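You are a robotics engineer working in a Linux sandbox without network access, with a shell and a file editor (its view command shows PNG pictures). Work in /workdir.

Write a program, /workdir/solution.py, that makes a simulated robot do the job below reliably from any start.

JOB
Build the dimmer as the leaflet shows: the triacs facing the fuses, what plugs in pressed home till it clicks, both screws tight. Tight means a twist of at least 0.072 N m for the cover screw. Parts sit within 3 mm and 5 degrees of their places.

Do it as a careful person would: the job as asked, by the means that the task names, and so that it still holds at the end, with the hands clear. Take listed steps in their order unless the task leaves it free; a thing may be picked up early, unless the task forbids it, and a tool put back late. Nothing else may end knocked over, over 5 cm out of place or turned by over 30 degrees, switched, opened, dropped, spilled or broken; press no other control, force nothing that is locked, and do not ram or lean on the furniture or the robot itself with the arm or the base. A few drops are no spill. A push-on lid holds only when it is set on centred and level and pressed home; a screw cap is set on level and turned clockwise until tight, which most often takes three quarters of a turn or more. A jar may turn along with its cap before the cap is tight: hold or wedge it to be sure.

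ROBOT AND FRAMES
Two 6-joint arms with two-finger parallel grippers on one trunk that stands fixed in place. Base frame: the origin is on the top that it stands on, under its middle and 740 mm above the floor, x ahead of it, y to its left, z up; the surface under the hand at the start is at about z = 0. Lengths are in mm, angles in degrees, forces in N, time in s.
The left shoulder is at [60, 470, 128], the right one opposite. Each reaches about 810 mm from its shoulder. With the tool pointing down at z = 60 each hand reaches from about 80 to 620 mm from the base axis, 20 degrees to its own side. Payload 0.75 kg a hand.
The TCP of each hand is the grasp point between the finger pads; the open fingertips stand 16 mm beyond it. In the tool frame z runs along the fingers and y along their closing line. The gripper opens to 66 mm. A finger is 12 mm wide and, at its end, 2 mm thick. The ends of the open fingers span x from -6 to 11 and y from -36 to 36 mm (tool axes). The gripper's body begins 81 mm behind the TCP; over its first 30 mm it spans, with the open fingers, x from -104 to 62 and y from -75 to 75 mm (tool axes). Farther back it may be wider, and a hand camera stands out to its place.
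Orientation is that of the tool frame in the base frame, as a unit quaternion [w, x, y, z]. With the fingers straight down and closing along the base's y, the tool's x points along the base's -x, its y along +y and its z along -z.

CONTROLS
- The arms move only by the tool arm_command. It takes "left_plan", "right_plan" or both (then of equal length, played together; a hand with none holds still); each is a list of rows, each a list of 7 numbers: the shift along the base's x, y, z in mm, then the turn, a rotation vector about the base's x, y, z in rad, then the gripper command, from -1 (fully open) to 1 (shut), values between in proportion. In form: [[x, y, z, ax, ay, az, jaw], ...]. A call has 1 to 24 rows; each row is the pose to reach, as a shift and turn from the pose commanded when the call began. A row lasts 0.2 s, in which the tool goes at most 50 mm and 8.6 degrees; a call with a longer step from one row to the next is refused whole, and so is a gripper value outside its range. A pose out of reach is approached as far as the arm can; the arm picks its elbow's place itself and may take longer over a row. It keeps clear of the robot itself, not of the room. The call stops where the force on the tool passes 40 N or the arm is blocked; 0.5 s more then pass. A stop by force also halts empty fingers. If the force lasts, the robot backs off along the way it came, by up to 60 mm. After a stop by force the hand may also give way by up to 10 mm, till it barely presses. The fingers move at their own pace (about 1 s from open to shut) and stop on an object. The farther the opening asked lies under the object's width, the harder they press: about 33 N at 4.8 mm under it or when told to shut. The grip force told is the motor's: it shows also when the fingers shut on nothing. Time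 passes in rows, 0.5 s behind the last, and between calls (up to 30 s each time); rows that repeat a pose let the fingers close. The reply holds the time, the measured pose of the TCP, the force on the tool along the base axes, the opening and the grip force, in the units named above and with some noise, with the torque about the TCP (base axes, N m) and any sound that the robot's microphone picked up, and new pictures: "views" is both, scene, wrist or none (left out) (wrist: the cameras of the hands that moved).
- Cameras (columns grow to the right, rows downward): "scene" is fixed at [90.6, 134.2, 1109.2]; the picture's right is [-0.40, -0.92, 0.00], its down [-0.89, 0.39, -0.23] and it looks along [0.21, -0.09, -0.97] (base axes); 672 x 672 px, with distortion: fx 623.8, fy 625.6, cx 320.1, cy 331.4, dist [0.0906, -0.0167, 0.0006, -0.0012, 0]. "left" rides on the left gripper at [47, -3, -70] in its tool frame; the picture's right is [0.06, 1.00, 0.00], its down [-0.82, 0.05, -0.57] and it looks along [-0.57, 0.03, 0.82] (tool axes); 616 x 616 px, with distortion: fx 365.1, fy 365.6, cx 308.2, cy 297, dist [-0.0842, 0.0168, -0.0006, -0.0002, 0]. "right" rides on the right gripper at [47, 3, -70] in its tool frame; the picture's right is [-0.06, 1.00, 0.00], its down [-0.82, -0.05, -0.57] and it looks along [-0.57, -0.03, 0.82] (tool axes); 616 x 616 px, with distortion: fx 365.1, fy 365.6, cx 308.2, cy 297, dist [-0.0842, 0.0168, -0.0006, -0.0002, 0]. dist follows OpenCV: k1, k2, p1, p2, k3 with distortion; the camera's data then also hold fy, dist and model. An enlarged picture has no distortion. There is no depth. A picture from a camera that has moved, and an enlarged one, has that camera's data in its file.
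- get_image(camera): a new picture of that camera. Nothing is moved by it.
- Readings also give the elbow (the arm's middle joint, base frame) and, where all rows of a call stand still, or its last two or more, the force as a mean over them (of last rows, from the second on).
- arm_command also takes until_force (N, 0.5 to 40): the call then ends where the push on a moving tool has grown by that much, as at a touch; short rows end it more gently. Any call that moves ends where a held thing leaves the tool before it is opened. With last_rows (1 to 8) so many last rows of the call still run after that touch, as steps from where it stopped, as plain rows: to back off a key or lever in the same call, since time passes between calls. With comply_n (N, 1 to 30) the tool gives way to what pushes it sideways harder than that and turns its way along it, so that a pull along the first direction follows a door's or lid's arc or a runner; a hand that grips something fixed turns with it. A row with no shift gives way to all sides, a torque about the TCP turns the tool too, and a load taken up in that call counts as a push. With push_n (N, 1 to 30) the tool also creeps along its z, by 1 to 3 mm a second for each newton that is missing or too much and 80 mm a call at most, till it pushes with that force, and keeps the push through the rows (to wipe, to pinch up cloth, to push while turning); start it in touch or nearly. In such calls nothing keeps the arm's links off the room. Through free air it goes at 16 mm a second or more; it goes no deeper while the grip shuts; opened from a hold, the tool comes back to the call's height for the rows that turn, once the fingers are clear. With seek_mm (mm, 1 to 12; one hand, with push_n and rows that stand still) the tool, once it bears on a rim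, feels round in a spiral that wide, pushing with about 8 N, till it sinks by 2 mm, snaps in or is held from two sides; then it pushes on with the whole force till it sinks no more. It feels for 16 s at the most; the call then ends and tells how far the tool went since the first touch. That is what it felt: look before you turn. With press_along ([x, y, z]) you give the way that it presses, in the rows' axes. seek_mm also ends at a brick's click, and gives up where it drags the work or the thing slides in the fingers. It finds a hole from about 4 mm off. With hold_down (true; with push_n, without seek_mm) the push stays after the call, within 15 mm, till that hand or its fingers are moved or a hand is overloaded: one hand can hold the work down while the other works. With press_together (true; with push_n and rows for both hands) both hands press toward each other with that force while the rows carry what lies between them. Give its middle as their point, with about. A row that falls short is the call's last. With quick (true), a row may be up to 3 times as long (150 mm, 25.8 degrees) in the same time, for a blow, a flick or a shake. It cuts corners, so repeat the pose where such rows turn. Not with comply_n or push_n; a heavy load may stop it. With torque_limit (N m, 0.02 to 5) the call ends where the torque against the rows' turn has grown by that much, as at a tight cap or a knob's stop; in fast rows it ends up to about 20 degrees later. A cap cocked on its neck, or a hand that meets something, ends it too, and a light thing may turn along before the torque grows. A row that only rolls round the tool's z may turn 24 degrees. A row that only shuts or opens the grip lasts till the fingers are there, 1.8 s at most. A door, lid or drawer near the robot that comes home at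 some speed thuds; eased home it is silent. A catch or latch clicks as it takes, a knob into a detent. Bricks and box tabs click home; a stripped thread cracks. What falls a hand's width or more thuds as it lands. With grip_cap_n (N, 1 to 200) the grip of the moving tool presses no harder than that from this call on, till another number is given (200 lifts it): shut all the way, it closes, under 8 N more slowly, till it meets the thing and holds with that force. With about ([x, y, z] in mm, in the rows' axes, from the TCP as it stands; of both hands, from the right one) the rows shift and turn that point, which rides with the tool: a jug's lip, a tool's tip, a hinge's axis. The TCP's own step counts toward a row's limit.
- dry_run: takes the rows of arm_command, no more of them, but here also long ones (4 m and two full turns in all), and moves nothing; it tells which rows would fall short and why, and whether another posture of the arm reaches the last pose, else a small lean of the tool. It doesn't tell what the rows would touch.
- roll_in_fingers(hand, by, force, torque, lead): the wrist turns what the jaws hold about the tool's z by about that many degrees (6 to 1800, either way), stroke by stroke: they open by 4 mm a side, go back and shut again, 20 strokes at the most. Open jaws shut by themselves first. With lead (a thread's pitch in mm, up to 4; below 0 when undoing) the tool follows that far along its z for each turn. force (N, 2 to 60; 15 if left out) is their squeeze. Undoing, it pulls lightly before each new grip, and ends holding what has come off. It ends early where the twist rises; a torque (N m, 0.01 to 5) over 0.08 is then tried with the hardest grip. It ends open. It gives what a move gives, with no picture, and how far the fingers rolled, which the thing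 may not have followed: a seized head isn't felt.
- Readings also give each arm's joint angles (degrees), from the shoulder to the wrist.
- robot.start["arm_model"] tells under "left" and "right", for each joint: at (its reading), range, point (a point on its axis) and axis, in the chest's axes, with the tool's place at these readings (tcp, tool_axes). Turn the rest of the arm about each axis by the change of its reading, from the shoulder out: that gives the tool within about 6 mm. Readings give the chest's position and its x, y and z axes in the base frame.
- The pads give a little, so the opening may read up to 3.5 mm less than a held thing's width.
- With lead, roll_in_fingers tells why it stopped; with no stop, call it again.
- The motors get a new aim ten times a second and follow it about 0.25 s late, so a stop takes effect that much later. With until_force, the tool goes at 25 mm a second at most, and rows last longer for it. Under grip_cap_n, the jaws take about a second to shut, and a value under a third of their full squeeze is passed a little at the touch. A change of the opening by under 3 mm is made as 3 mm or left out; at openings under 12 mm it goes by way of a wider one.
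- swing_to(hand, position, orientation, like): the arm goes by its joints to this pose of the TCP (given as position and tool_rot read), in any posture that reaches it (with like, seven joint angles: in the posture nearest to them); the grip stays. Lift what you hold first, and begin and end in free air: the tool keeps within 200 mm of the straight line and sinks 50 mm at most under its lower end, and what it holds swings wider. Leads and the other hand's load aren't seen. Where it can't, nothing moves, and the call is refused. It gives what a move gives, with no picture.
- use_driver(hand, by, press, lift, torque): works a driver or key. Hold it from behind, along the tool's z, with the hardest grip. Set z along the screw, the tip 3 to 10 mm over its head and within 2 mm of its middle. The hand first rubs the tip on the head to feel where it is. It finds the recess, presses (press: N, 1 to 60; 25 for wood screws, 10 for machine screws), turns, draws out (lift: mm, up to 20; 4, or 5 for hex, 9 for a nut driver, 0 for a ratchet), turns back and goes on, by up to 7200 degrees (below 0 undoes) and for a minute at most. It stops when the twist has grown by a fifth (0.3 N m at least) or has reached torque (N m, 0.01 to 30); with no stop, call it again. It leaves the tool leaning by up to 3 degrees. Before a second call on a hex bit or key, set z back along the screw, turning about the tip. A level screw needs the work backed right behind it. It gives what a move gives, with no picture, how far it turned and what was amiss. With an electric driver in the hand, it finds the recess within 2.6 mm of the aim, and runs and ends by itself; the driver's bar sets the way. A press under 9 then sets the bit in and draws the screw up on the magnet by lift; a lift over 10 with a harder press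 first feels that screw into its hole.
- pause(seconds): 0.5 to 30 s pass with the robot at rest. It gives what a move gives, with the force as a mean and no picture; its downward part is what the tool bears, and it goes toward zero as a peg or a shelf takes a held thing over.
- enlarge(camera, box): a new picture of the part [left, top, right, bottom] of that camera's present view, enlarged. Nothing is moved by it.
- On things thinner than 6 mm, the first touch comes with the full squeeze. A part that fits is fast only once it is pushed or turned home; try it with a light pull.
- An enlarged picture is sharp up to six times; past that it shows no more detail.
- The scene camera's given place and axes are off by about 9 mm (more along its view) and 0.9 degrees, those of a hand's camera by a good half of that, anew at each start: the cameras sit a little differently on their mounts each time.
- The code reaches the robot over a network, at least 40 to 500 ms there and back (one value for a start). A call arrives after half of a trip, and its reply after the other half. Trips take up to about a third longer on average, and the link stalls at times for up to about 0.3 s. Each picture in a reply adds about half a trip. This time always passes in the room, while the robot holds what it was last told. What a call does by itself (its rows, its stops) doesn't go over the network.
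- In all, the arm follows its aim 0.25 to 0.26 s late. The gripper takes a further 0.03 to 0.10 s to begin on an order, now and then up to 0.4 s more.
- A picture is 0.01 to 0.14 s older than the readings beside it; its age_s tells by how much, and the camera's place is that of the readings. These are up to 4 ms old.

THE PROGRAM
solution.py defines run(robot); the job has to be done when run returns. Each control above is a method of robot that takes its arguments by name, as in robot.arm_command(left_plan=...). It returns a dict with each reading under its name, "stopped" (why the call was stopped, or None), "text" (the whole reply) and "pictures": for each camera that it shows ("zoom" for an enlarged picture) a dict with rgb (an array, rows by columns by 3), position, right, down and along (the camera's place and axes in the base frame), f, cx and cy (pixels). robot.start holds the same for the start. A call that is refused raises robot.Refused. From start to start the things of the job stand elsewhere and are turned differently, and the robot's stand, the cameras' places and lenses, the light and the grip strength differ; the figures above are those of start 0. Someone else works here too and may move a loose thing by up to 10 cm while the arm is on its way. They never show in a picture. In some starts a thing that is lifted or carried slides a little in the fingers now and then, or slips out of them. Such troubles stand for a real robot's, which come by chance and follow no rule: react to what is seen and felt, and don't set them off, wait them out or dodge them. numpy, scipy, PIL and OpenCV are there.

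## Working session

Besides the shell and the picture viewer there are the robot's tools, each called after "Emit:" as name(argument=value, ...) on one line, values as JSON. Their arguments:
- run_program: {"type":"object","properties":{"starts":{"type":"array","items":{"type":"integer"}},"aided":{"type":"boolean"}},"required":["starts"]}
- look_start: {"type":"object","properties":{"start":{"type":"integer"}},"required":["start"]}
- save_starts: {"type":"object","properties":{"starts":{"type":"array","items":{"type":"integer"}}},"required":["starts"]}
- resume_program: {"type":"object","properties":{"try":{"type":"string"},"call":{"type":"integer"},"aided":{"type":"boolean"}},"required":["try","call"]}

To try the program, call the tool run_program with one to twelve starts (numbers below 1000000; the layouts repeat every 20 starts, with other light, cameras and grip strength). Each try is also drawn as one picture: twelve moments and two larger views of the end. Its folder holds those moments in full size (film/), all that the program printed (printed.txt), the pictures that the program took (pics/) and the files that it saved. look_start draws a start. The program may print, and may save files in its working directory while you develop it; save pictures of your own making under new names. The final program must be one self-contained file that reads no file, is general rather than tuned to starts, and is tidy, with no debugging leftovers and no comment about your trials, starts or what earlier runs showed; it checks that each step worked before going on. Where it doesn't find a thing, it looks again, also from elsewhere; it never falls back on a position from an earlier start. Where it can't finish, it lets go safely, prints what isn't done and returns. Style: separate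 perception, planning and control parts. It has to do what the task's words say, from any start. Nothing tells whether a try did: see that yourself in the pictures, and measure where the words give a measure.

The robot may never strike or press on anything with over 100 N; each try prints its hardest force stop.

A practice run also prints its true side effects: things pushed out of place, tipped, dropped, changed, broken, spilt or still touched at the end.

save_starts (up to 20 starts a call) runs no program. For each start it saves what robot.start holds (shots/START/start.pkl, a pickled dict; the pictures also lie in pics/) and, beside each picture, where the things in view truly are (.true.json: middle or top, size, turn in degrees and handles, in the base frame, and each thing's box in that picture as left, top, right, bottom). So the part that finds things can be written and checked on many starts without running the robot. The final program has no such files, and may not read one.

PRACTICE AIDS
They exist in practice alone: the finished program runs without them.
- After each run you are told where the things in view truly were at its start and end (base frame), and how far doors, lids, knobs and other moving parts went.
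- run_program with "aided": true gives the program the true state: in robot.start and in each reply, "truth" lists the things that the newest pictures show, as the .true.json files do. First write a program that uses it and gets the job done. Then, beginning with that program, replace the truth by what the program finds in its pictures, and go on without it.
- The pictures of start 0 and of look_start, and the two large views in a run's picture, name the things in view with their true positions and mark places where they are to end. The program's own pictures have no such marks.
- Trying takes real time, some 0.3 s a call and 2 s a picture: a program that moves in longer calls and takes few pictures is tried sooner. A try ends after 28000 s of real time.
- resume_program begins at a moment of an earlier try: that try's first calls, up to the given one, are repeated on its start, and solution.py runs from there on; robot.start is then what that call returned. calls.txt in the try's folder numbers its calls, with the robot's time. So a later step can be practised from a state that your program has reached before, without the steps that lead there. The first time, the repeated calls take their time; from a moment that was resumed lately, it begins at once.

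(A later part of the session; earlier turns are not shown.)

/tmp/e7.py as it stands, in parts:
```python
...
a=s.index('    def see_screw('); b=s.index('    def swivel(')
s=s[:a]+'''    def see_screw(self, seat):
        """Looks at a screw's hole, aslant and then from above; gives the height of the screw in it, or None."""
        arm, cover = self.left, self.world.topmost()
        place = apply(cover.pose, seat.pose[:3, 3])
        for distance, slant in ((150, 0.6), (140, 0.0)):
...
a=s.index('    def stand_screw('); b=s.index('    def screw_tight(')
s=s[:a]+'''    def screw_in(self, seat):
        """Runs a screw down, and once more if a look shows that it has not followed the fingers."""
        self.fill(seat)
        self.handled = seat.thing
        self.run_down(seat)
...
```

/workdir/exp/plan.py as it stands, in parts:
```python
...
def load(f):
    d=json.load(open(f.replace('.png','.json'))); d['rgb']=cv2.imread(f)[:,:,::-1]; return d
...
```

```bash
cd /workdir && cat src/l_skills.py src/h_world.py src/g_calibration.py src/d_kinematics.py
```

```text
# ======================================================================================
# Control, part 3: picking up, setting down and fitting
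# ======================================================================================

NUDGES = ((0, 0, 0), (1.1, 0, 0), (-1.1, 0, 0), (0, 1.1, 0), (0, -1.1, 0), (2.2, 0, 0), (-2.2, 0, 0))


class Handler(Lookout):
    """The single steps of the work; each checks its result and raises Trouble if it went wrong."""

    dragged = False

    def hover(self, arm, pose):
        """Brings the tool to rest at a pose in free air, from above."""
        arm.approach(pose, via=self.way(arm, arm.solve(moved(pose, 7 * UP)))[:-1])

    def measure(self, view, thing):
        """Renews the pose of a resting thing from a close view, and gives it as this view has it."""
        others = self.world.scene(view, thing)
        fit, covered = track_near(view, thing.kind, thing.pose, others)
        least = 0.25 if thing.kind is SCREW else 0.38 if thing.kind in (FUSE, TRIAC, DRIVER) else 0.48
        P('  measure', thing.kind.name, round(fit.quality, 2), fit.count, round(covered, 2), tw(fit.pose @ inverse(thing.pose))[3:], fit.pose[:3, 3] - thing.pose[:3, 3]) #dev
        SHOW('measure', view, thing.kind, fit.pose, others) #dev
        if fit.quality < least or fit.quality + covered < 0.9 or covered < 0.35 * (thing.kind is SCREW):
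            self.world.doubt(thing)
            raise Trouble(f"the {thing.kind.name} is not where it was")
        thing.pose = levelled(fit.pose, thing.pose)
        return fit.pose

    def tell_twins(self, arm, view, thing):
        """Settles by a close look which way round a thing lies."""
        close = arm.look_closely(view, thing.pose[:3, 3], thing.kind.radius + 4)
        scores, fits = rate_twins(close, thing.kind, thing.pose, self.world.scene(close, thing))
        P('  twins', scores) #dev
        SHOW('twins', close, thing.kind, fits[scores.argmax()].pose, []) #dev
        thing.settled = np.ptp(np.sort(scores)[-2:]) > 15
        thing.pose = thing.pose @ thing.kind.twins[scores.argmax()]

    def measure_load(self, arm, view):
        """Renews the pose of the held thing in the hand."""
        thing = arm.load
        if thing.kind is SCREW:
            view = arm.look_closely(view, thing.pose[:3, 3], 14)
        others, basis = self.world.scene(view, thing), arm.pose @ shift(*PINCH)
        fit = track_held(view, thing.kind, thing.pose, others, basis)
        P('  held', thing.kind.name, round(fit.quality, 2), fit.count, tw(inverse(basis) @ fit.pose @ inverse(thing.pose) @ basis), arm.opening) #dev
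        SHOW('held', view, thing.kind, fit.pose, others) #dev
        if (arm.opening < 1 or fit.quality < (0.22 if thing.kind in (DRIVER, CHOKE, TRIAC) else 0.35)
                or angle_between(fit.pose[:3, 2], thing.pose[:3, 2]) > (6 if thing.kind in LARGE else 18)):
            raise Trouble(f"the {thing.kind.name} is not in the hand as it should be")
        thing.pose = fit.pose

    def measure_carrier(self, view, carrier, reaches=(4, 20)):
        """Renews the pose of the dimmer by one of its large parts, and gives that as this view has it."""
        others = self.world.scene(view, carrier)
        for reach in reaches:
            fit = track(view, carrier.kind, carrier.pose, others, reach, reach / 3, spread((3, 3, 1), (0.4, 0.4, 2)))
            P('  carrier', carrier.kind.name, round(fit.quality, 2), fit.count, tw(inverse(carrier.pose) @ fit.pose)) #dev
            SHOW('carrier', view, carrier.kind, fit.pose, others) #dev
            if fit.quality > 0.45:
                carrier.root.pose = levelled(fit.pose, carrier.pose) @ inverse(carrier.pose) @ carrier.root.pose
                return fit.pose
        raise Trouble(f"the {carrier.kind.name} is not where it was")

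    def take(self, thing, move):
        """Grips a thing as planned, unless a close look shows that the plan has to be made anew."""
        arm, planned, tool = move.arm, thing.pose, thing.pose @ inverse(move.hold)
        depth = apply(planned, thing.kind.pinch)[2] + thing.kind.span(move.hold) / 2 - apply(tool, TIP_CORNERS)[:, 2].min()
        arm.set_opening(min(move.opening, arm.wanted_opening))
        self.hover(arm, moved(tool, (depth + 18) * UP))
        arm.set_opening(move.opening)
        view = arm.look()
        if thing.kind is SCREW:
            view = arm.look_closely(view, planned[:3, 3], 26)
        self.world.tried.append(tool)
        seen = self.measure(view, thing)
        if not thing.settled:
            self.tell_twins(arm, view, thing)
        if any(np.greater(gap(thing.pose, planned), (5, 20))):
            self.world.tried.pop()
            return False
        tool = moved(thing.pose, 0.6 * (seen - thing.pose)[:3, 3]) @ inverse(move.hold)
        arm.approach(moved(tool, (depth + 3) * UP), 1.1)
        arm.glide(tool, 4.0)
        P('  at grasp', tw(inverse(tool) @ arm.pose), arm.force) #dev
        arm.grip(0.0)
        P('  gripped', arm.opening, thing.kind.span(move.hold), arm.reply[arm.side + '_grasp_force']) #dev
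        if not (arm.opening > 2 if move.rough else -3.6 < arm.opening - thing.kind.span(move.hold) < 2.0):
            raise Trouble(f"the fingers missed the {thing.kind.name}")
        arm.load, arm.taken = thing, (tool, thing.pose)
        thing.pose = tool @ move.hold
        thing.ride(arm)
        thing.local = moved(thing.local, (0, -apply(thing.local, thing.kind.pinch)[1], 0))
        return True

    def release(self, arm, carrier, pose, height=28):
        """Lets go of the load, which is then taken to lie at a pose on a carrier (None: the table)."""
        arm.grip(arm.opening + 11)
        arm.load.carrier, arm.load.local, arm.load = carrier, pose, None
        arm.rise(height)

    def lower(self, arm, tool, start, proud):
        """Lowers the tool in stages from a height over a pose; says whether it got there."""
        for height in np.r_[np.arange(start - 5.0, 3.0, -8.0), -0.8]:
            arm.glide(moved(tool, height * UP), 2.0)
            P('  lowered', round(height, 1), arm.pose[:3, 3] - tool[:3, 3], arm.force) #dev
            if arm.pose[2, 3] - tool[2, 3] > (height + 3.3 if height > 0 else proud):
                return False
        return True

    def set_down(self, move):
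        """Puts the load on the table; if it seems to have slid down in the fingers, goes on until it touches."""
        arm, thing = move.arm, move.arm.load
        tool = planned = move.target @ inverse(thing.local)
        self.hover(arm, moved(planned, 14 * UP))
        if not move.rough:
            self.measure_load(arm, arm.look())
            tool = move.target @ inverse(thing.local)
        arm.approach(moved(tool, 4 * UP), 1.6)
        if not self.lower(arm, tool, 4, 4):
            raise Trouble(f"something is in the way of the {thing.kind.name}")
        for depth in np.arange(2.0, tool[2, 3] - planned[2, 3] + 1.0, 2.0):
            if not self.lower(arm, moved(tool, -depth * UP), 0, 0.6):
                break
        self.release(arm, None, move.target)
        thing.come_loose()

    def put_back(self, arm):
        """Lays the load down where it came from, feeling for the ground in case it has slid in the fingers."""
        tool, pose = arm.taken
        self.hover(arm, moved(tool, 22 * UP))
        self.lower(arm, tool, 20, 0)
        self.release(arm, None, pose)

    def let_go(self, arm):
        """The last resort: lowers a load where it is until it bears on something, and opens."""
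        if arm.load is not None:
            height = apply(arm.load.pose, arm.load.kind.corners)[:, 2].min()
            self.lower(arm, moved(arm.pose, -height * UP), height, 0)
            self.release(arm, None, arm.load.pose)

    def drag(self, holder, rider, move):
        """Draws the fuse holder along the table."""
        if self.take(holder, move):
            arm, way = move.arm, (move.target - holder.pose)[:3, 3] * (1, 1, 0)
            self.dragged = True
            arm.glide(moved(arm.taken[0], way + 0.8 * UP), 3.0)
            rider.pose = moved(rider.pose, way)
            self.release(arm, None, moved(arm.taken[1], way))

    def press_home(self, arm, forces):
        """Presses harder and harder until something snaps in; says whether it did."""
        stuck = arm.pose
        for force in forces:
            if not arm.heard_click():
                arm.press(stuck, force)
                P('  pressed', force, arm.pose[:3, 3] - stuck[:3, 3], arm.force) #dev
        arm.press(arm.pose, 0)
        return arm.heard_click()

    def push_home(self, arm, thing):
        """Presses on a thing's top with the shut fingertips until it snaps in."""
        tool = Planner(self.world, (arm,), thing).poke()
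        arm.set_opening(0.0)
        self.hover(arm, moved(tool, 12 * UP))
        arm.approach(moved(tool, 6 * UP), 1.0)
        self.lower(arm, moved(tool, -1.5 * UP), 11, 0)
        self.press_home(arm, (16, 24, 30, 36))
        arm.set_opening(40.0)
        arm.rise(28)
        if not arm.heard_click():
            raise Trouble(f"the {thing.kind.name} does not click")

    def work_in(self, arm, seat, carrier, seen, place):
        """Lowers the load into its seat and presses on it, trying a little aside where it catches on the rim."""
        thing = arm.load
        for nudge in NUDGES:
            view = arm.look()
            self.measure_load(arm, view)
            if thing.kind not in LARGE:
                seen = self.measure_carrier(view, carrier)
            tool = seen @ moved(place, nudge) @ inverse(thing.local)
            arm.approach(moved(tool, (seat.entry + 2.5) * UP), 0.65)
            if thing.kind is not SCREW or self.lower(arm, moved(tool, (seat.entry - 2.2) * UP), 0, 0.6):
                self.lower(arm, tool, seat.entry, seat.proud)
                guided = arm.pose[2, 3] - tool[2, 3] < seat.entry - 0.6
                if self.press_home(arm, seat.forces if guided else ()) or arm.pose[2, 3] - tool[2, 3] < seat.proud:
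                    return
            arm.rise(max(tool[2, 3] + seat.entry + 8 - arm.pose[2, 3], 8))
        raise Trouble(f"the {thing.kind.name} does not go in")

    def insert(self, move, seat, carrier):
        """Brings the load into its seat, lets go of it there and makes sure that it is home."""
        arm, thing = move.arm, move.arm.load
        place = min((seat.pose @ alike for alike in thing.kind.symmetries),
                    key=lambda place: gap(carrier.pose @ place, move.target)[1])
        tool = move.target @ inverse(thing.local)
        if thing.kind is COVER:
            self.hover(arm, moved(tool, 76 * UP))
            self.measure_load(arm, arm.look())
            tool = move.target @ inverse(thing.local)
            arm.approach(moved(tool, 72 * UP), 1.5)
            if not self.lower(arm, moved(tool, (seat.entry + 7) * UP), 40, 3):
                raise Trouble("the cover is caught on something")
        else:
            self.hover(arm, moved(tool, (seat.entry + 8) * UP))
        arm.heard = ""
        try:
            self.work_in(arm, seat, carrier, move.target @ inverse(place), place)
        except Trouble:
            if not (seat.clicks and arm.heard_click()):
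                raise
        self.release(arm, carrier, place)
        try:
            if not seat.clicks:
                self.check_seated(arm, thing)
            elif not arm.heard_click():
                self.push_home(arm, thing)
        except Trouble:
            thing.come_loose()
            raise

    def check_seated(self, arm, thing):
        """Looks whether a thing that was just let go sits as it should."""
        large = thing.kind in LARGE
        for look in (arm.look, lambda: self.look_at(arm, thing.pose[:3, 3], 260 if large else 170)):
            view = look()
            expected = thing.pose if large else self.measure_carrier(view, thing.carrier) @ thing.local
            if thing.kind is SCREW:
                view = arm.look_closely(view, expected[:3, 3], 14)
            pose = seated(view, thing.kind, expected, self.world.scene(view, thing))
            if pose is not None:
                thing.pose = levelled(pose, thing.pose) if large else thing.pose
                return
        raise Trouble(f"the {thing.kind.name} does not sit right")

# ======================================================================================
# Perception, part 4: what is known to be on the table
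# ======================================================================================

STOCK = {BASE: 1, BOARD: 1, COVER: 1, HOLDER: 1, BLOCK: 1, DRIVER: 1, FUSE: 2, CHOKE: 2, CAPACITOR: 2, RELAY: 1, TRIAC: 2,
         TERMINAL: 2, SCREW: 2, KNOB: 2}
GRID_CORNER, GRID_SIZE, CELL = np.array([-200, -720]), np.array([1000, 1480]), 4


class Thing:
    """A thing and its pose; one that is held or fitted rides on its carrier."""

    def __init__(self, kind, pose):
        self.kind, self.carrier, self.local = kind, None, pose
        self.settled = len(kind.twins) == 1

    @property
    def pose(self):
        return self.local if self.carrier is None else self.carrier.pose @ self.local

    @pose.setter
    def pose(self, pose):
        self.local = from_twist(to_twist(pose if self.carrier is None else inverse(self.carrier.pose) @ pose))

    @property
    def root(self):
        """The lowest of the things that this one is fitted to."""
        return self.carrier.root if isinstance(self.carrier, Thing) else self

    def ride(self, carrier):
        pose, self.carrier = self.pose, carrier
        self.pose = pose

    def come_loose(self):
        """From now on the thing lies by itself, and which way round has to be seen afresh."""
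        self.ride(None)
        self.settled = len(self.kind.twins) == 1

    def overlaps(self, other):
        """Whether a good part of this thing lies inside another."""
        points = apply(inverse(other.pose) @ self.pose, 0.85 * self.kind.skin[::len(self.kind.skin) // 60 + 1])
        inside = [(points @ solid.planes[:, :3].T + solid.planes[:, 3] < 0).all(1) for solid in other.kind.solids]
        apart = (self.pose - other.pose)[:3, 3] * (1, 1, self.kind is not other.kind)
        return np.any(inside, axis=0).mean() > 0.15 or norm(apart) < 6


class World:
    """The things recognised so far, and the cells of the table that are known to bear nothing else.

    mirages: things that a close look did not bear out; tried: the grasps already tried for the present step.
    """

    def __init__(self):
        self.things, self.mirages, self.tried = [], [], []
        self.bare = np.zeros(GRID_SIZE // CELL, bool)

    def all_of(self, kind):
        return [thing for thing in self.things if thing.kind is kind]

    def loose(self, kind):
        return [thing for thing in self.all_of(kind) if thing.carrier is None]

    def topmost(self):
        """The uppermost large part of the dimmer as it stands."""
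        return next(thing for kind in (COVER, BOARD, BASE) for thing in self.all_of(kind) if thing.root.kind is BASE)

    def missing(self, kind):
        return max(STOCK[kind] - len(self.all_of(kind)), 0)

    def doubt(self, thing):
        self.things.remove(thing)
        self.mirages.append(thing)

    def scene(self, view, *left_out):
        """What a view should show, apart from some things."""
        return [(thing.kind.solids, thing.pose) for thing in self.things if thing not in left_out] + view.fingers

    def sights(self, views, *left_out):
        return [(view, self.scene(view, *left_out)) for view in views]

    def discover(self, views, usual=True):
        """Looks in balanced views for what is missing: large things first, as small ones may lie on them."""
        for kinds in ((BOARD, COVER, HOLDER, BLOCK, DRIVER), (FUSE, CHOKE, CAPACITOR, RELAY, TRIAC, TERMINAL, KNOB), (SCREW,)):
            found = [(score, Thing(kind, pose)) for kind in filter(self.missing, kinds)
                     for score, pose in detect(self.sights(views), kind, usual)]
            for score, thing in sorted(found, key=lambda pair: -pair[0]):
                P('  cand', thing.kind.name, round(score, 2), thing.pose[:3, 3], self.missing(thing.kind), any(map(thing.overlaps, self.things))) #dev
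                doubts = sum(other.kind is thing.kind and gap(other.pose, thing.pose)[0] < 8 for other in self.mirages)
                mistaken = [screw for screw in self.loose(SCREW) if thing.kind is not SCREW and screw.overlaps(thing)]
                others = [other for other in self.things if other not in mistaken]
                if score > 0.42 and doubts < 2 and self.missing(thing.kind) and not any(map(thing.overlaps, others)):
                    self.things = [*others, thing]

    def take_stock(self, views, unusual=True):
        """Drops the loose things that balanced views show to be gone, and looks for whatever is missing."""
        for thing in [thing for thing in self.things if thing.carrier is None and thing.kind is not BASE]:
            sights = self.sights(views, thing)
            if (any(exposure(view, thing.kind, thing.pose, others) > 0.8 for view, others in sights)
                    and evidence(sights, thing.kind, thing.pose) < 0.2):
                P('  gone', thing.kind.name, thing.pose[:3, 3]) #dev
                self.things.remove(thing)
        for usual in (True, False)[:1 + unusual]:
            self.discover(views, usual)
        for view in views:
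            self.note_bare(view)

    def note_bare(self, view):
        """Marks the cells at which a balanced view shows the table or a known thing."""
        cells = np.dstack([*(np.indices(self.bare.shape) + 0.5) * CELL + GRID_CORNER[:, None, None], 0.0 * self.bare])
        eye, pixels = view.pose[:3, 3], view.project(cells)
        distance = np.linalg.norm(cells - eye, axis=-1)
        seen = view.contains(pixels, 2) & (eye[2] > 0.7 * distance) & (apply(inverse(view.pose), cells)[..., 2] > 0)
        self.bare |= seen & (mismatch(sample(view.rgb, pixels), TABLE, 0.45) < 0.13)
        seen &= ~self.bare
        scene = self.scene(view)
        owner = cast(eye, (cells[seen] - eye) / distance[seen][:, None], scene)[3]
        self.bare[seen] = (owner >= 0) & (owner < len(scene) - len(view.fingers))

    def strange_heights(self):
        """How high whatever else there is may rise, judged by its breadth; one value a mm."""
        strange = cv2.morphologyEx(np.uint8(~self.bare), cv2.MORPH_OPEN, np.ones((2, 2), np.uint8))
        strange = cv2.morphologyEx(strange, cv2.MORPH_CLOSE, np.ones((5, 5), np.uint8))
        inside = np.minimum(cv2.distanceTransform(strange, cv2.DIST_L2, 3), 100) * CELL
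        heights = np.where(inside > 0, np.minimum(6 + 1.5 * inside, 100), 0)
        return np.kron(heights, np.ones((CELL, CELL))).astype(np.float32)


# ======================================================================================
# Perception, part 3: where the arm and its camera truly are
# ======================================================================================

OFFSET_SPREAD = np.array([1.3, 0.8, 0.8, 3.0, 3.0, 3.0])
MOUNT_SPREAD = spread(4.5, 0.35)


def whitener(information, floor):
    """The matrix that scales the errors of a fit to unit spread, trusting it no further than a floor."""
    covariance = np.linalg.inv(information + np.diag(spread(100, 30) ** -2)) + np.diag(floor ** 2)
    return np.linalg.cholesky(np.linalg.inv(covariance)).T


class Calibration:
    """Estimates the offsets of the joint readings, and of the camera on its mount, from pictures of fixed things."""

    def __init__(self, side, told):
        self.side, self.told = side, told
        self.offsets, self.mount = np.zeros(6), np.eye(4)
        self.fingers, self.sightings = None, []

    def camera(self, readings):
        return forward(self.side, readings + self.offsets) @ self.mount @ self.told

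    def see_fingers(self, view, tool, opening):
        """Places the camera on the gripper by a picture of the open fingers; says whether they were found."""
        shape, ticks = finger_shape(opening), np.arange(-13.5, 13.6, 1.5)
        pose, _ = search_edges(view, shape, tool, [tool @ shift(*offset) for offset in itertools.product(ticks, repeat=3)], 5)
        fit = fit_edges(view, shape, pose, MOUNT_SPREAD, reach=8)
        if fit.quality > 0.5:
            self.fingers = inverse(view.pose) @ fit.pose, whitener(fit.information, spread(0.15, 0.15))
            self.mount = inverse(self.told @ self.fingers[0])
        return fit.quality > 0.5

    def see(self, readings, view, thing, fit):
        """Takes in a sighting of a thing, and renews the estimate and the poses of the things seen so far."""
        self.sightings.append((thing, thing.pose, readings, inverse(fit.pose) @ view.pose,
                               whitener(fit.information, spread(0.2, 0.06))))
        firsts = {thing: pose for thing, pose, *_ in reversed(self.sightings)}

        def errors(values):
            self.offsets, self.mount = values[:6] * OFFSET_SPREAD, from_twist(values[6:12] * MOUNT_SPREAD)
            for (thing, first), (x, y, yaw) in zip(firsts.items(), values[12:].reshape(-1, 3) * thing_spreads):
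                thing.pose = moved(first @ rot_z(yaw), (x, y, 0))
            seen, scale = self.fingers
            return np.concatenate([values, scale @ to_twist(self.mount @ self.told @ seen),
                                   *(scale @ to_twist(camera @ inverse(self.camera(readings)) @ thing.pose)
                                     for thing, _, readings, camera, scale in self.sightings)])

        thing_spreads = np.array([(1.0, 1.0, 0.2) if self.side == "right" else (20, 20, 2)] * len(firsts))
        result = least_squares(errors, np.zeros(12 + 3 * len(firsts)), diff_step=None, x_scale=1.0)
        return errors(result.x)

# ======================================================================================
# Kinematics of one arm (waist, shoulder, elbow, forearm roll, wrist pitch, wrist roll)
# ======================================================================================

UPPER_ARM, UPPER_ARM_BEND, FOREARM, HAND_LENGTH = 305.85, 11.227, 300.0, 199.7
SHOULDERS = {"left": np.array([60.0, 470.0, 128.0]), "right": np.array([60.0, -470.0, 128.0])}
POST_FOOT, ARM_FOOT = 58, 100
FEET = [(np.zeros(2), POST_FOOT), *((shoulder[:2], ARM_FOOT) for shoulder in SHOULDERS.values())]
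LOWEST = np.array([-170.0, -98.0, 33.0, -165.0, 14.0, -168.0])
HIGHEST = np.array([170.0, 67.0, 172.0, 165.0, 120.0, 168.0])
WRIST_TO_TOOL = shift(HAND_LENGTH) @ rot_y(90)


def links(side, joints):
    """Poses of the waist, the elbow, the wrist and the tool."""
    waist = shift(*SHOULDERS[side]) @ rot_z(joints[0])
    elbow = waist @ rot_y(joints[1] + UPPER_ARM_BEND) @ shift(z=UPPER_ARM) @ rot_y(joints[2] - 90 - UPPER_ARM_BEND)
    wrist = elbow @ shift(FOREARM) @ rot_x(joints[3]) @ rot_y(joints[4])
    return waist, elbow, wrist, wrist @ rot_x(joints[5]) @ WRIST_TO_TOOL


def forward(side, joints):
    return links(side, joints)[3]


def backward(side, pose):
    """The elbow-up joint angles that give a tool pose, or None if it is out of reach."""
    x, y, z = pose[:3, 3] - HAND_LENGTH * pose[:3, 2] - SHOULDERS[side]
    out, far = math.hypot(x, y), math.sqrt(x * x + y * y + z * z)
    cosine = (UPPER_ARM ** 2 + far ** 2 - FOREARM ** 2) / (2 * UPPER_ARM * far)
    if abs(cosine) > 1:
        return None
    lean = math.atan2(out, z) - math.acos(cosine)
    pitch = math.degrees(math.atan2(UPPER_ARM * math.cos(lean) - z, out - UPPER_ARM * math.sin(lean)))
    waist, shoulder = math.degrees(math.atan2(y, x)), math.degrees(lean) - UPPER_ARM_BEND
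    m = (rot_z(waist) @ rot_y(pitch))[:3, :3].T @ pose[:3, :3] @ WRIST_TO_TOOL[:3, :3].T
    wrist = math.atan2(m[1, 0], -m[2, 0]), math.acos(max(-1.0, min(1.0, m[0, 0]))), math.atan2(m[0, 1], m[0, 2])
    return np.r_[waist, shoulder, pitch + 90 - shoulder, np.degrees(wrist)]


def allowed(joints):
    return joints is not None and bool(((joints > LOWEST) & (joints < HIGHEST)).all())


def jacobian(side, joints):
    """Shift (mm) and turn (rad) of the tool, in base axes, for one degree of each joint."""
    pose, columns = forward(side, joints), []
    for nudge in np.eye(6) * 0.01:
        other = forward(side, joints + nudge)
        columns.append(np.r_[other[:3, 3] - pose[:3, 3], to_twist(other @ inverse(pose))[3:]] / 0.01)
    return np.array(columns).T
```

```bash
cd /workdir && sed -n 42,96p src/f_finding.py; cat > exp/t_starts.py <<'E'
import pickle,glob,numpy as np,cv2
np.set_printoptions(precision=1,suppress=True,linewidth=200)
ims=[]
for s in [143,150]+list(range(200,218)):
    d=pickle.load(open(f'shots/{s}/start.pkl','rb'))
    sc=d['pictures']['scene']['rgb']; l=d['pictures']['left']['rgb']; r=d['pictures']['right']['rgb']
    print(s,np.array(d['left_position']),np.array(d['left_joint angles']),'|',np.array(d['right_position']),np.array(d['right_joint angles']),'| sat',[round(float((x>=254).any(2).mean()),2) for x in (sc,l,r)],[int(np.median(x)) for x in (sc,l,r)])
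    im=cv2.resize(sc,(336,336),interpolation=cv2.INTER_AREA).copy(); cv2.putText(im,str(s),(5,25),0,0.8,(255,0,0),2); ims.append(im)
cv2.imwrite('/tmp/a.png',np.vstack([np.hstack(ims[i:i+5]) for i in range(0,20,5)])[...,::-1])
E
./py exp/t_starts.py
```

```text
    return view.remade(cv2.multiply(view.rgb, gain, dtype=cv2.CV_8U), view.focal, view.centre)


def mismatch(rgb, colour, dimmest=0.45, brightest=1.35):
    """How unlike a colour the pixels are, allowing for light and shade."""
    colour, ones = np.asarray(colour, np.float32), np.ones(3, np.float32)
    gain = np.float32(np.clip((rgb @ ones) / (colour @ ones), dimmest, brightest))
    return np.sqrt((tone(rgb) - tone(colour * gain[..., None])) ** 2 @ ones)


def shows(rgb, colour, shiny=False):
    """Which pixels of a balanced picture show this colour rather than the table."""
    dark = np.sum(colour, axis=-1) < 110
    vivid = np.minimum(np.ptp(tone(colour), axis=-1) / 0.8, 1.0)
    dimmest = np.where(dark, 0.0, np.where(shiny, 0.25, 0.5 - 0.15 * vivid))
    unlike = np.minimum(*(mismatch(rgb, np.add(colour, glare * vivid[..., None] ** 2), dimmest, np.where(dark | shiny, 2.0, 1.5))
                          for glare in (0, 18)))
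    return unlike < np.minimum(0.17 + 0.13 * vivid, mismatch(rgb, TABLE, 0.35) + 0.1 * dark)


def clutter(view, point, others):
    """The share of a point's surroundings that is neither table, paper nor a known thing."""
    pixels = view.project([point + radius * rot_z(angle)[:3, 0] for radius in (10, 13, 16) for angle in range(0, 360, 10)])
    seen, unknown = sample(view.rgb, pixels[None])[0], cast(view.pose[:3, 3], view.rays(pixels), others)[3] < 0
    return (unknown & view.contains(pixels) & (np.minimum(mismatch(seen, TABLE), mismatch(seen, BEIGE)) > 0.16)).mean()


def coverage(view, kind, pose, others):
    """How well a thing's colours fill its outline at a pose, with bare table around it (0 to 1).

    A screw must also lie by itself: steel that sticks out of something is the pin of a plug.
    """
    pixels = view.project(apply(pose, kind.corners))
    low, high = pixels.min(0), pixels.max(0)
    rim = min(norm(high - low) / 7, 8 * view.scale(pose[:3, 3]))
    grid = np.stack(np.meshgrid(*np.linspace(low - rim, high + rim, 36).T), -1)
    rays = view.rays(grid)
    _, colour, shiny, owner = cast(view.pose[:3, 3], rays, [(kind.solids, pose), *others])
    seen, framed = sample(view.rgb, grid).reshape(-1, 3), view.contains(grid).ravel()
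    own, bare = (owner == 0) & framed, (owner < 0) & framed
    spilt = (mismatch(seen[bare], TABLE, 0.3) > 0.13).sum()
    filled = shows(seen[own], colour[own], shiny[own])
    if kind is SCREW:
        _, behind, _, ground = cast(view.pose[:3, 3], rays[own], others)
        filled &= (ground < 0) | (mismatch(seen[own], behind, 0.65, np.where(behind.sum(1) < 110, 1.7, 1.35)) > 0.13)
        filled = filled * np.interp(clutter(view, apply(pose, (0, 0, -4)), others), (0.04, 0.11), (1.0, 0.4))
    return filled.sum() / max(own.sum() + 0.6 * spilt, 120)


def exposure(view, kind, pose, others):
    """The share of a thing that is within the picture and not hidden."""
    eye, points = view.pose[:3, 3], apply(pose, kind.skin[::len(kind.skin) // 40 + 1])
    framed = view.contains(view.project(points), 3) & (apply(inverse(view.pose), points)[:, 2] > 0)
    if not framed.any():
        return 0.0
143 [321.6 365.9 325.4] [ 21.8 -11.4   0.   83.7  -0.1 108.6  21.7] | [ 395.6 -470.3  203.3] [ 0.  -3.8  0.  99.2 -0.1 85.4 -0.2] | sat [0.69, 0.0, 0.0] [254, 121, 135]
150 [309.6 281.3 262.3] [37.1 -8.1  0.  92.6  0.  96.3 36.9] | [289.1  12.2 206.1] [ 64.6  51.5   0.   11.2   0.1 118.7  64.4] | sat [0.0, 0.0, 0.0] [99, 106, 102]
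200 [349.8 370.  306.1] [ 19.   -7.8   0.   83.8   0.1 104.8  18.9] | [289.1   8.1 210.1] [ 64.4  45.7   0.   21.8   0.1 113.5  64.1] | sat [0.0, 0.0, 0.0] [131, 115, 114]
201 [311.1 316.5 277.9] [ 31.5 -11.3   0.   92.9  -0.1  99.   31.4] | [288.3   1.7 209.2] [ 64.1  41.3   0.   30.3   0.1 109.5  63.8] | sat [0.0, 0.0, 0.0] [117, 113, 111]
202 [312.3 349.9 323.8] [ 25.5 -12.    0.   84.6   0.  108.1  25.4] | [289.2  -4.6 209. ] [ 63.8  38.8   0.   34.9   0.1 107.4  63.6] | sat [0.0, 0.0, 0.0] [123, 122, 122]
203 [375.9 333.7 275.3] [23.4 -1.7  0.  83.  -0.1 99.7 23.3] | [ 395.5 -470.3  203.2] [ 0.  -3.8  0.  99.2 -0.1 85.4 -0.2] | sat [0.0, 0.0, 0.0] [106, 115, 116]
204 [329.9 368.1 328.7] [ 20.7 -10.    0.   81.6   0.1 109.1  20.7] | [288.8   3.5 209.1] [ 64.2  42.6   0.   27.9   0.1 110.6  64. ] | sat [0.0, 0.0, 0.0] [106, 133, 107]
205 [418.8 409.3 262.7] [ 9.5  1.9  0.  81.1  0.1 97.9  9.4] | [288.  -19.9 209.3] [ 63.1  33.4   0.   44.3   0.1 103.3  62.8] | sat [0.0, 0.0, 0.0] [124, 119, 129]
206 [311.8 417.2 258.7] [ 11.8 -18.5   0.  103.4   0.   95.9  11.7] | [ 395.8 -470.4  203.5] [ 0.  -3.7  0.  99.1 -0.1 85.5 -0.2] | sat [0.0, 0.0, 0.0] [116, 124, 127]
207 [301.  437.5 309.1] [  7.6 -19.6   0.   94.5   0.  105.7   7.7] | [ 395.5 -470.5  203.6] [ 0.  -3.8  0.  99.2 -0.1 85.4 -0.2] | sat [0.0, 0.0, 0.0] [136, 116, 141]
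208 [311.8 279.3 319.9] [ 37.2  -5.2   0.   78.3   0.  107.8  37.1] | [288.6  -6.2 209.2] [ 63.8  38.1   0.   36.1   0.  106.9  63.5] | sat [0.0, 0.0, 0.0] [115, 133, 125]
209 [296.2 378.1 250.8] [ 21.3 -19.4   0.  105.6  -0.1  94.5  21.1] | [ 395.6 -469.3  203.4] [ 0.1 -3.8  0.  99.2 -0.1 85.4 -0.2] | sat [0.0, 0.0, 0.0] [123, 120, 118]
210 [350.9 395.2 303.4] [ 14.5  -9.1   0.   85.7  -0.1 104.2  14.4] | [288.7 -13.9 210.8] [ 63.3  35.4   0.   40.7   0.1 104.9  63.2] | sat [0.0, 0.0, 0.0] [123, 97, 119]
211 [361.2 276.7 245.2] [32.7  0.3  0.  86.4  0.  94.1 32.5] | [348.8 -52.3 209.3] [ 55.3  34.5   0.   42.5   0.1 104.1  55. ] | sat [0.0, 0.0, 0.0] [121, 132, 112]
212 [297.9 409.8 312.8] [ 14.3 -18.9   0.   93.2  -0.1 106.4  14.2] | [288.9   8.1 210.2] [ 64.4  45.4   0.   22.2   0.2 113.3  64.1] | sat [0.0, 0.0, 0.0] [116, 135, 117]
213 [352.4 372.5 245.8] [18.5 -9.1  0.  96.9 -0.1 93.  18.4] | [288.8   3.7 209.8] [ 64.2  42.5   0.   27.9   0.1 110.6  64. ] | sat [0.0, 0.0, 0.0] [104, 110, 99]
214 [302.5 342.4 326.5] [ 27.8 -12.9   0.   85.   -0.1 108.7  27.7] | [ 395.9 -470.6  203.6] [ 0.  -3.8  0.  99.1 -0.1 85.4 -0.2] | sat [0.0, 0.0, 0.0] [122, 115, 122]
215 [378.4 423.6 305.7] [  8.3  -4.8   0.   80.6   0.1 105.1   8.2] | [288.7  11.3 213.1] [ 64.5  48.7   0.   15.3   0.1 116.5  64.4] | sat [0.0, 0.0, 0.0] [108, 135, 104]
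216 [284.7 390.1 287.1] [ 19.7 -21.3   0.  100.2  -0.1 101.8  19.5] | [ 395.9 -469.8  203.5] [ 0.1 -3.7  0.  99.1 -0.1 85.4  0.1] | sat [0.0, 0.0, 0.0] [134, 122, 122]
217 [299.9 186.7 253.3] [49.8  3.1  0.  81.5  0.  96.3 49.5] | [347.6 -61.4 209.5] [ 54.8  31.8   0.   47.1   0.1 102.   54.6] | sat [0.0, 0.0, 0.0] [128, 99, 127]
```

View /tmp/a.png

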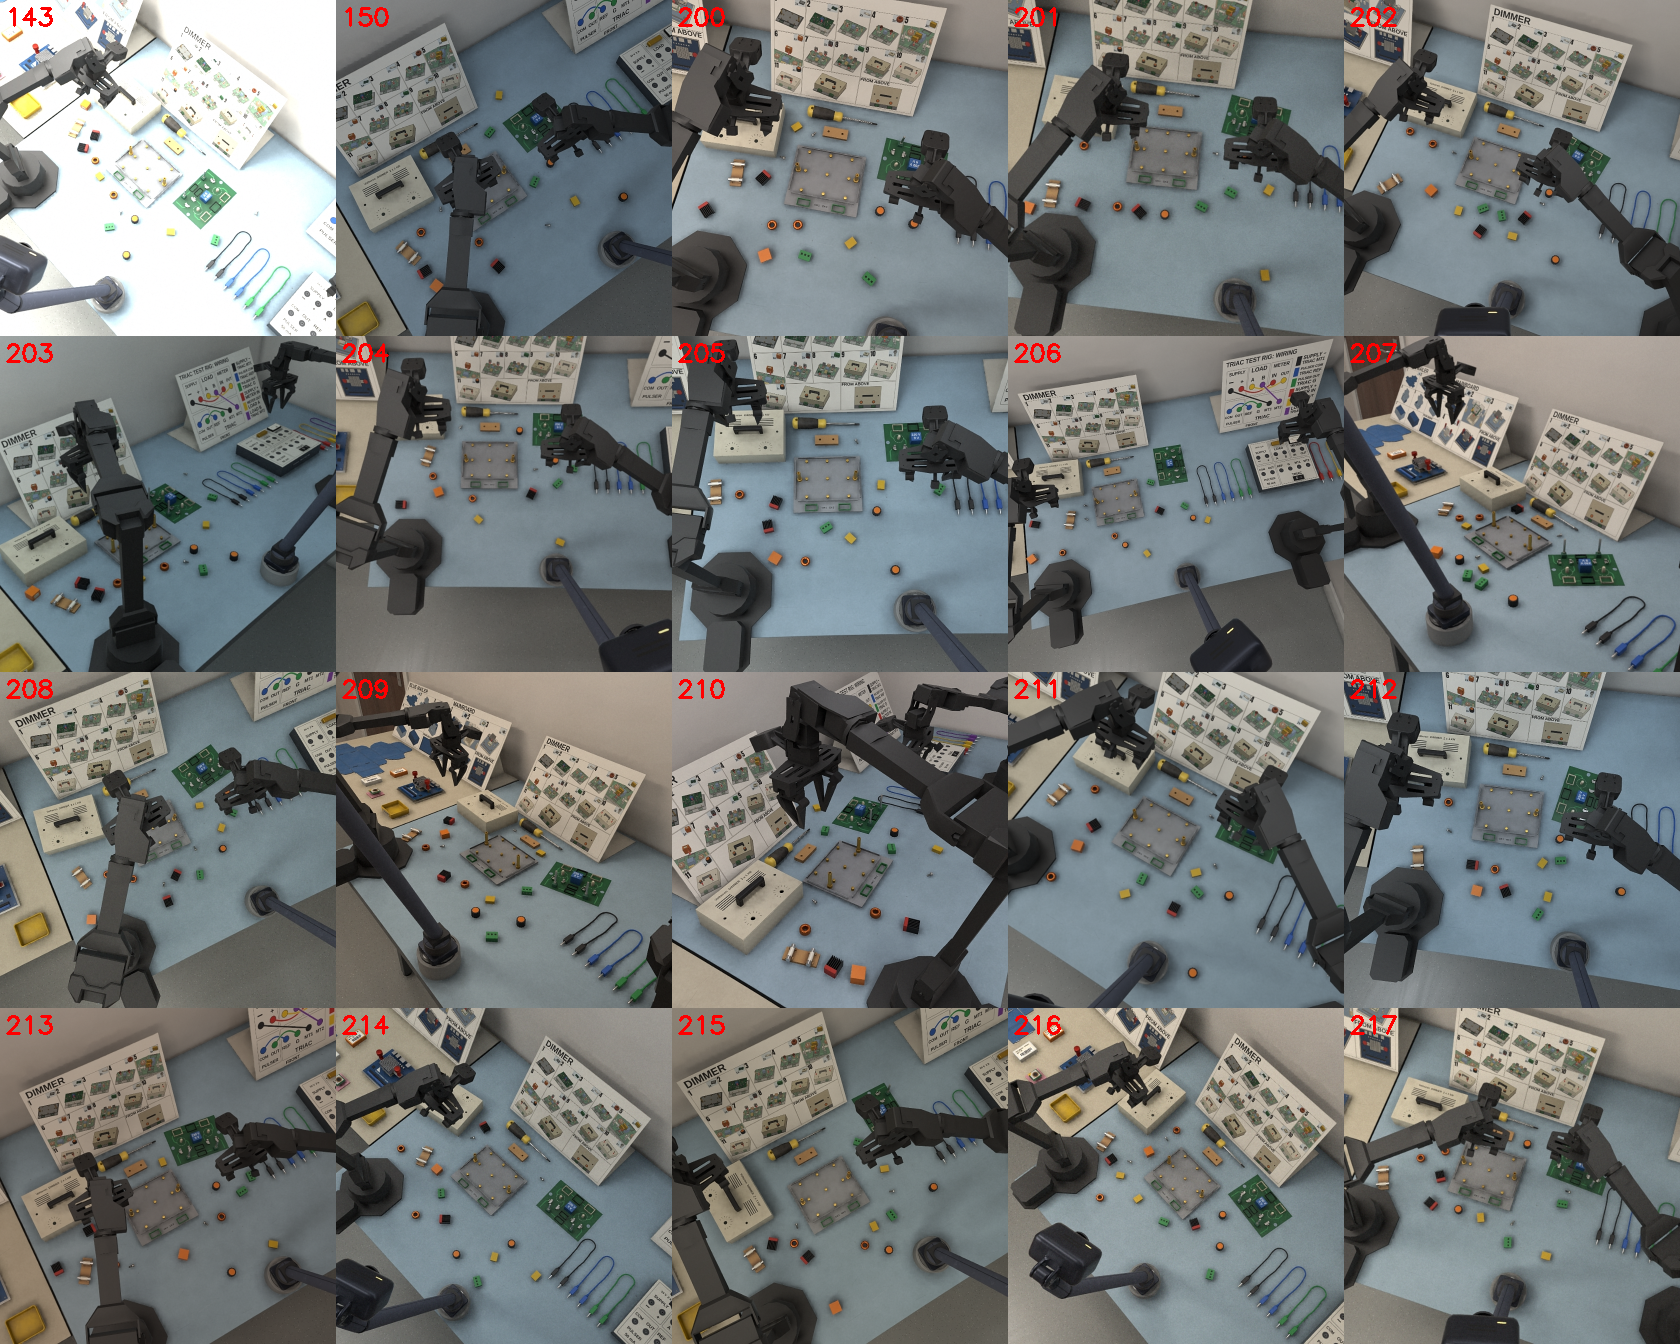

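```bash
cd /workdir && head -c 2500 runs/058_start150/calls.txt; echo; head -c 2500 runs/058_start150/log.txt; grep -n "PARKED" src/*.py; ls runs/058_start150 runs/058_start150/film
```

```text
1 4.6 s arm_command
2 5.9 s arm_command
3 7.2 s arm_command
4 8.4 s arm_command
5 9.7 s arm_command
6 11.0 s arm_command
7 12.1 s arm_command
8 13.3 s arm_command
9 14.5 s arm_command
10 15.6 s arm_command
11 16.9 s arm_command
12 18.1 s arm_command
13 19.3 s arm_command
14 20.5 s arm_command
15 21.8 s arm_command
16 23.0 s arm_command
17 24.3 s arm_command
18 25.6 s arm_command
19 26.7 s arm_command
20 28.0 s arm_command
21 29.2 s arm_command
22 30.4 s arm_command
23 31.7 s arm_command
24 32.8 s arm_command
25 34.1 s arm_command
26 36.3 s arm_command

[0|0] STEP 0 find the parts real 0 cpu 1
[1|5] arm_command stops so far: 1|stopped in row 17 (right hand): the arm was blocked; the commanded pose is now the measured one
[1|5] TROUBLE 0 find the parts stopped in row 17 (right hand): the arm was blocked; the commanded pose is now the measured one
[2|6] arm_command stops so far: 1
[3|7] arm_command stops so far: 1
[4|8] arm_command right hand out of reach, approached as far as the arm can: row 1 (row 1: joint 3, 5 at its end (1 is at the shoulder); short by 20.0 mm and 0.0 degrees)|stops so far: 1
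[4|8] TROUBLE 0 find the parts the arm fell short
[5|10] arm_command stops so far: 1
[6|11] arm_command stops so far: 1
[7|12] arm_command right hand out of reach, approached as far as the arm can: row 1 (row 1: joint 3, 5 at its end (1 is at the shoulder); short by 20.0 mm and 0.0 degrees)|stops so far: 1
[7|12] TROUBLE 0 find the parts the arm fell short
[8|13] arm_command stops so far: 1
[9|14] arm_command stops so far: 1
[10|16] arm_command right hand out of reach, approached as far as the arm can: row 1 (row 1: joint 3, 5 at its end (1 is at the shoulder); short by 20.0 mm and 0.0 degrees)|stops so far: 1
[10|16] TROUBLE 0 find the parts the arm fell short
[11|17] arm_command stops so far: 1
[12|18] arm_command stops so far: 1
[13|19] arm_command right hand out of reach, approached as far as the arm can: row 1 (row 1: joint 3, 5 at its end (1 is at the shoulder); short by 20.0 mm and 0.0 degrees)|stops so far: 1
[13|19] TROUBLE 0 find the parts the arm fell short
[14|20] arm_command stops so far: 1
[15|22] arm_command stops so far: 1
[16|23] arm_command right hand out of reach, approached as far as the arm can: row 1 (row 1: joint 3, 5 at its end (1 is at the shoulder); short by 19.0 mm and 0.0 degrees)|stops so far: 1
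[16|23] TROUBLE 0 find the parts the arm fell short
[17|24] arm_command stops so far: 1
[18|26] arm_command stops so far: 1
[19|27] arm_command right hand out of reach, approached as far as the arm can: row 1 (row 1: joint 3, 5 at its end (1 is at the shoulder); short by 19.0 mm and 0.0 degrees)|stops so far: 1
[19|27] TROUBLE 0 find the parts the arm fell short
[20|28] arm_command stops so far: 1
[21|29] arm_command stops so far: 1
[22|30] arm_command right hand out of reach, approached as far as the arm can: row 1 (row 1: joint 3, 5 at its end (1 is at the shoulder); short by 20.0 mm and 0.0 degrees)|stops so far: 1
[22|30] TROUBLE 0 find the parts the arm fell short
[23|32] arm_command stopssrc/i_planning.py:6:PARKED = np.array([0.0, -15.0, 92.0, 0.0, 103.0, 0.0])
src/i_planning.py:89:            np.r_[joints[0], PARKED[1:5], joints[5]]]
src/j_arm.py:41:        other = [SHOULDERS[self.partner.side], forward(self.partner.side, PARKED)[:3, 3]]
src/k_looking.py:22:        if np.abs(arm.aimed - PARKED).max() > 6:
src/k_looking.py:23:            arm.travel(self.way(arm, PARKED))
src/k_looking.py:41:        self.right.travel([PARKED])
src/k_looking.py:45:                self.left.travel([PARKED + (swing, 0, 0, 0, 0, 0)])
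runs/058_start150:
calls.txt
film
film.png
log.txt
pics
printed.txt
solution.py

runs/058_start150/film:
00_0s.png
01_6s.png
02_6s.png
03_11s.png
04_17s.png
05_17s.png
06_23s.png
07_23s.png
08_29s.png
09_36s.png
10_36s.png
11_36s.png
```

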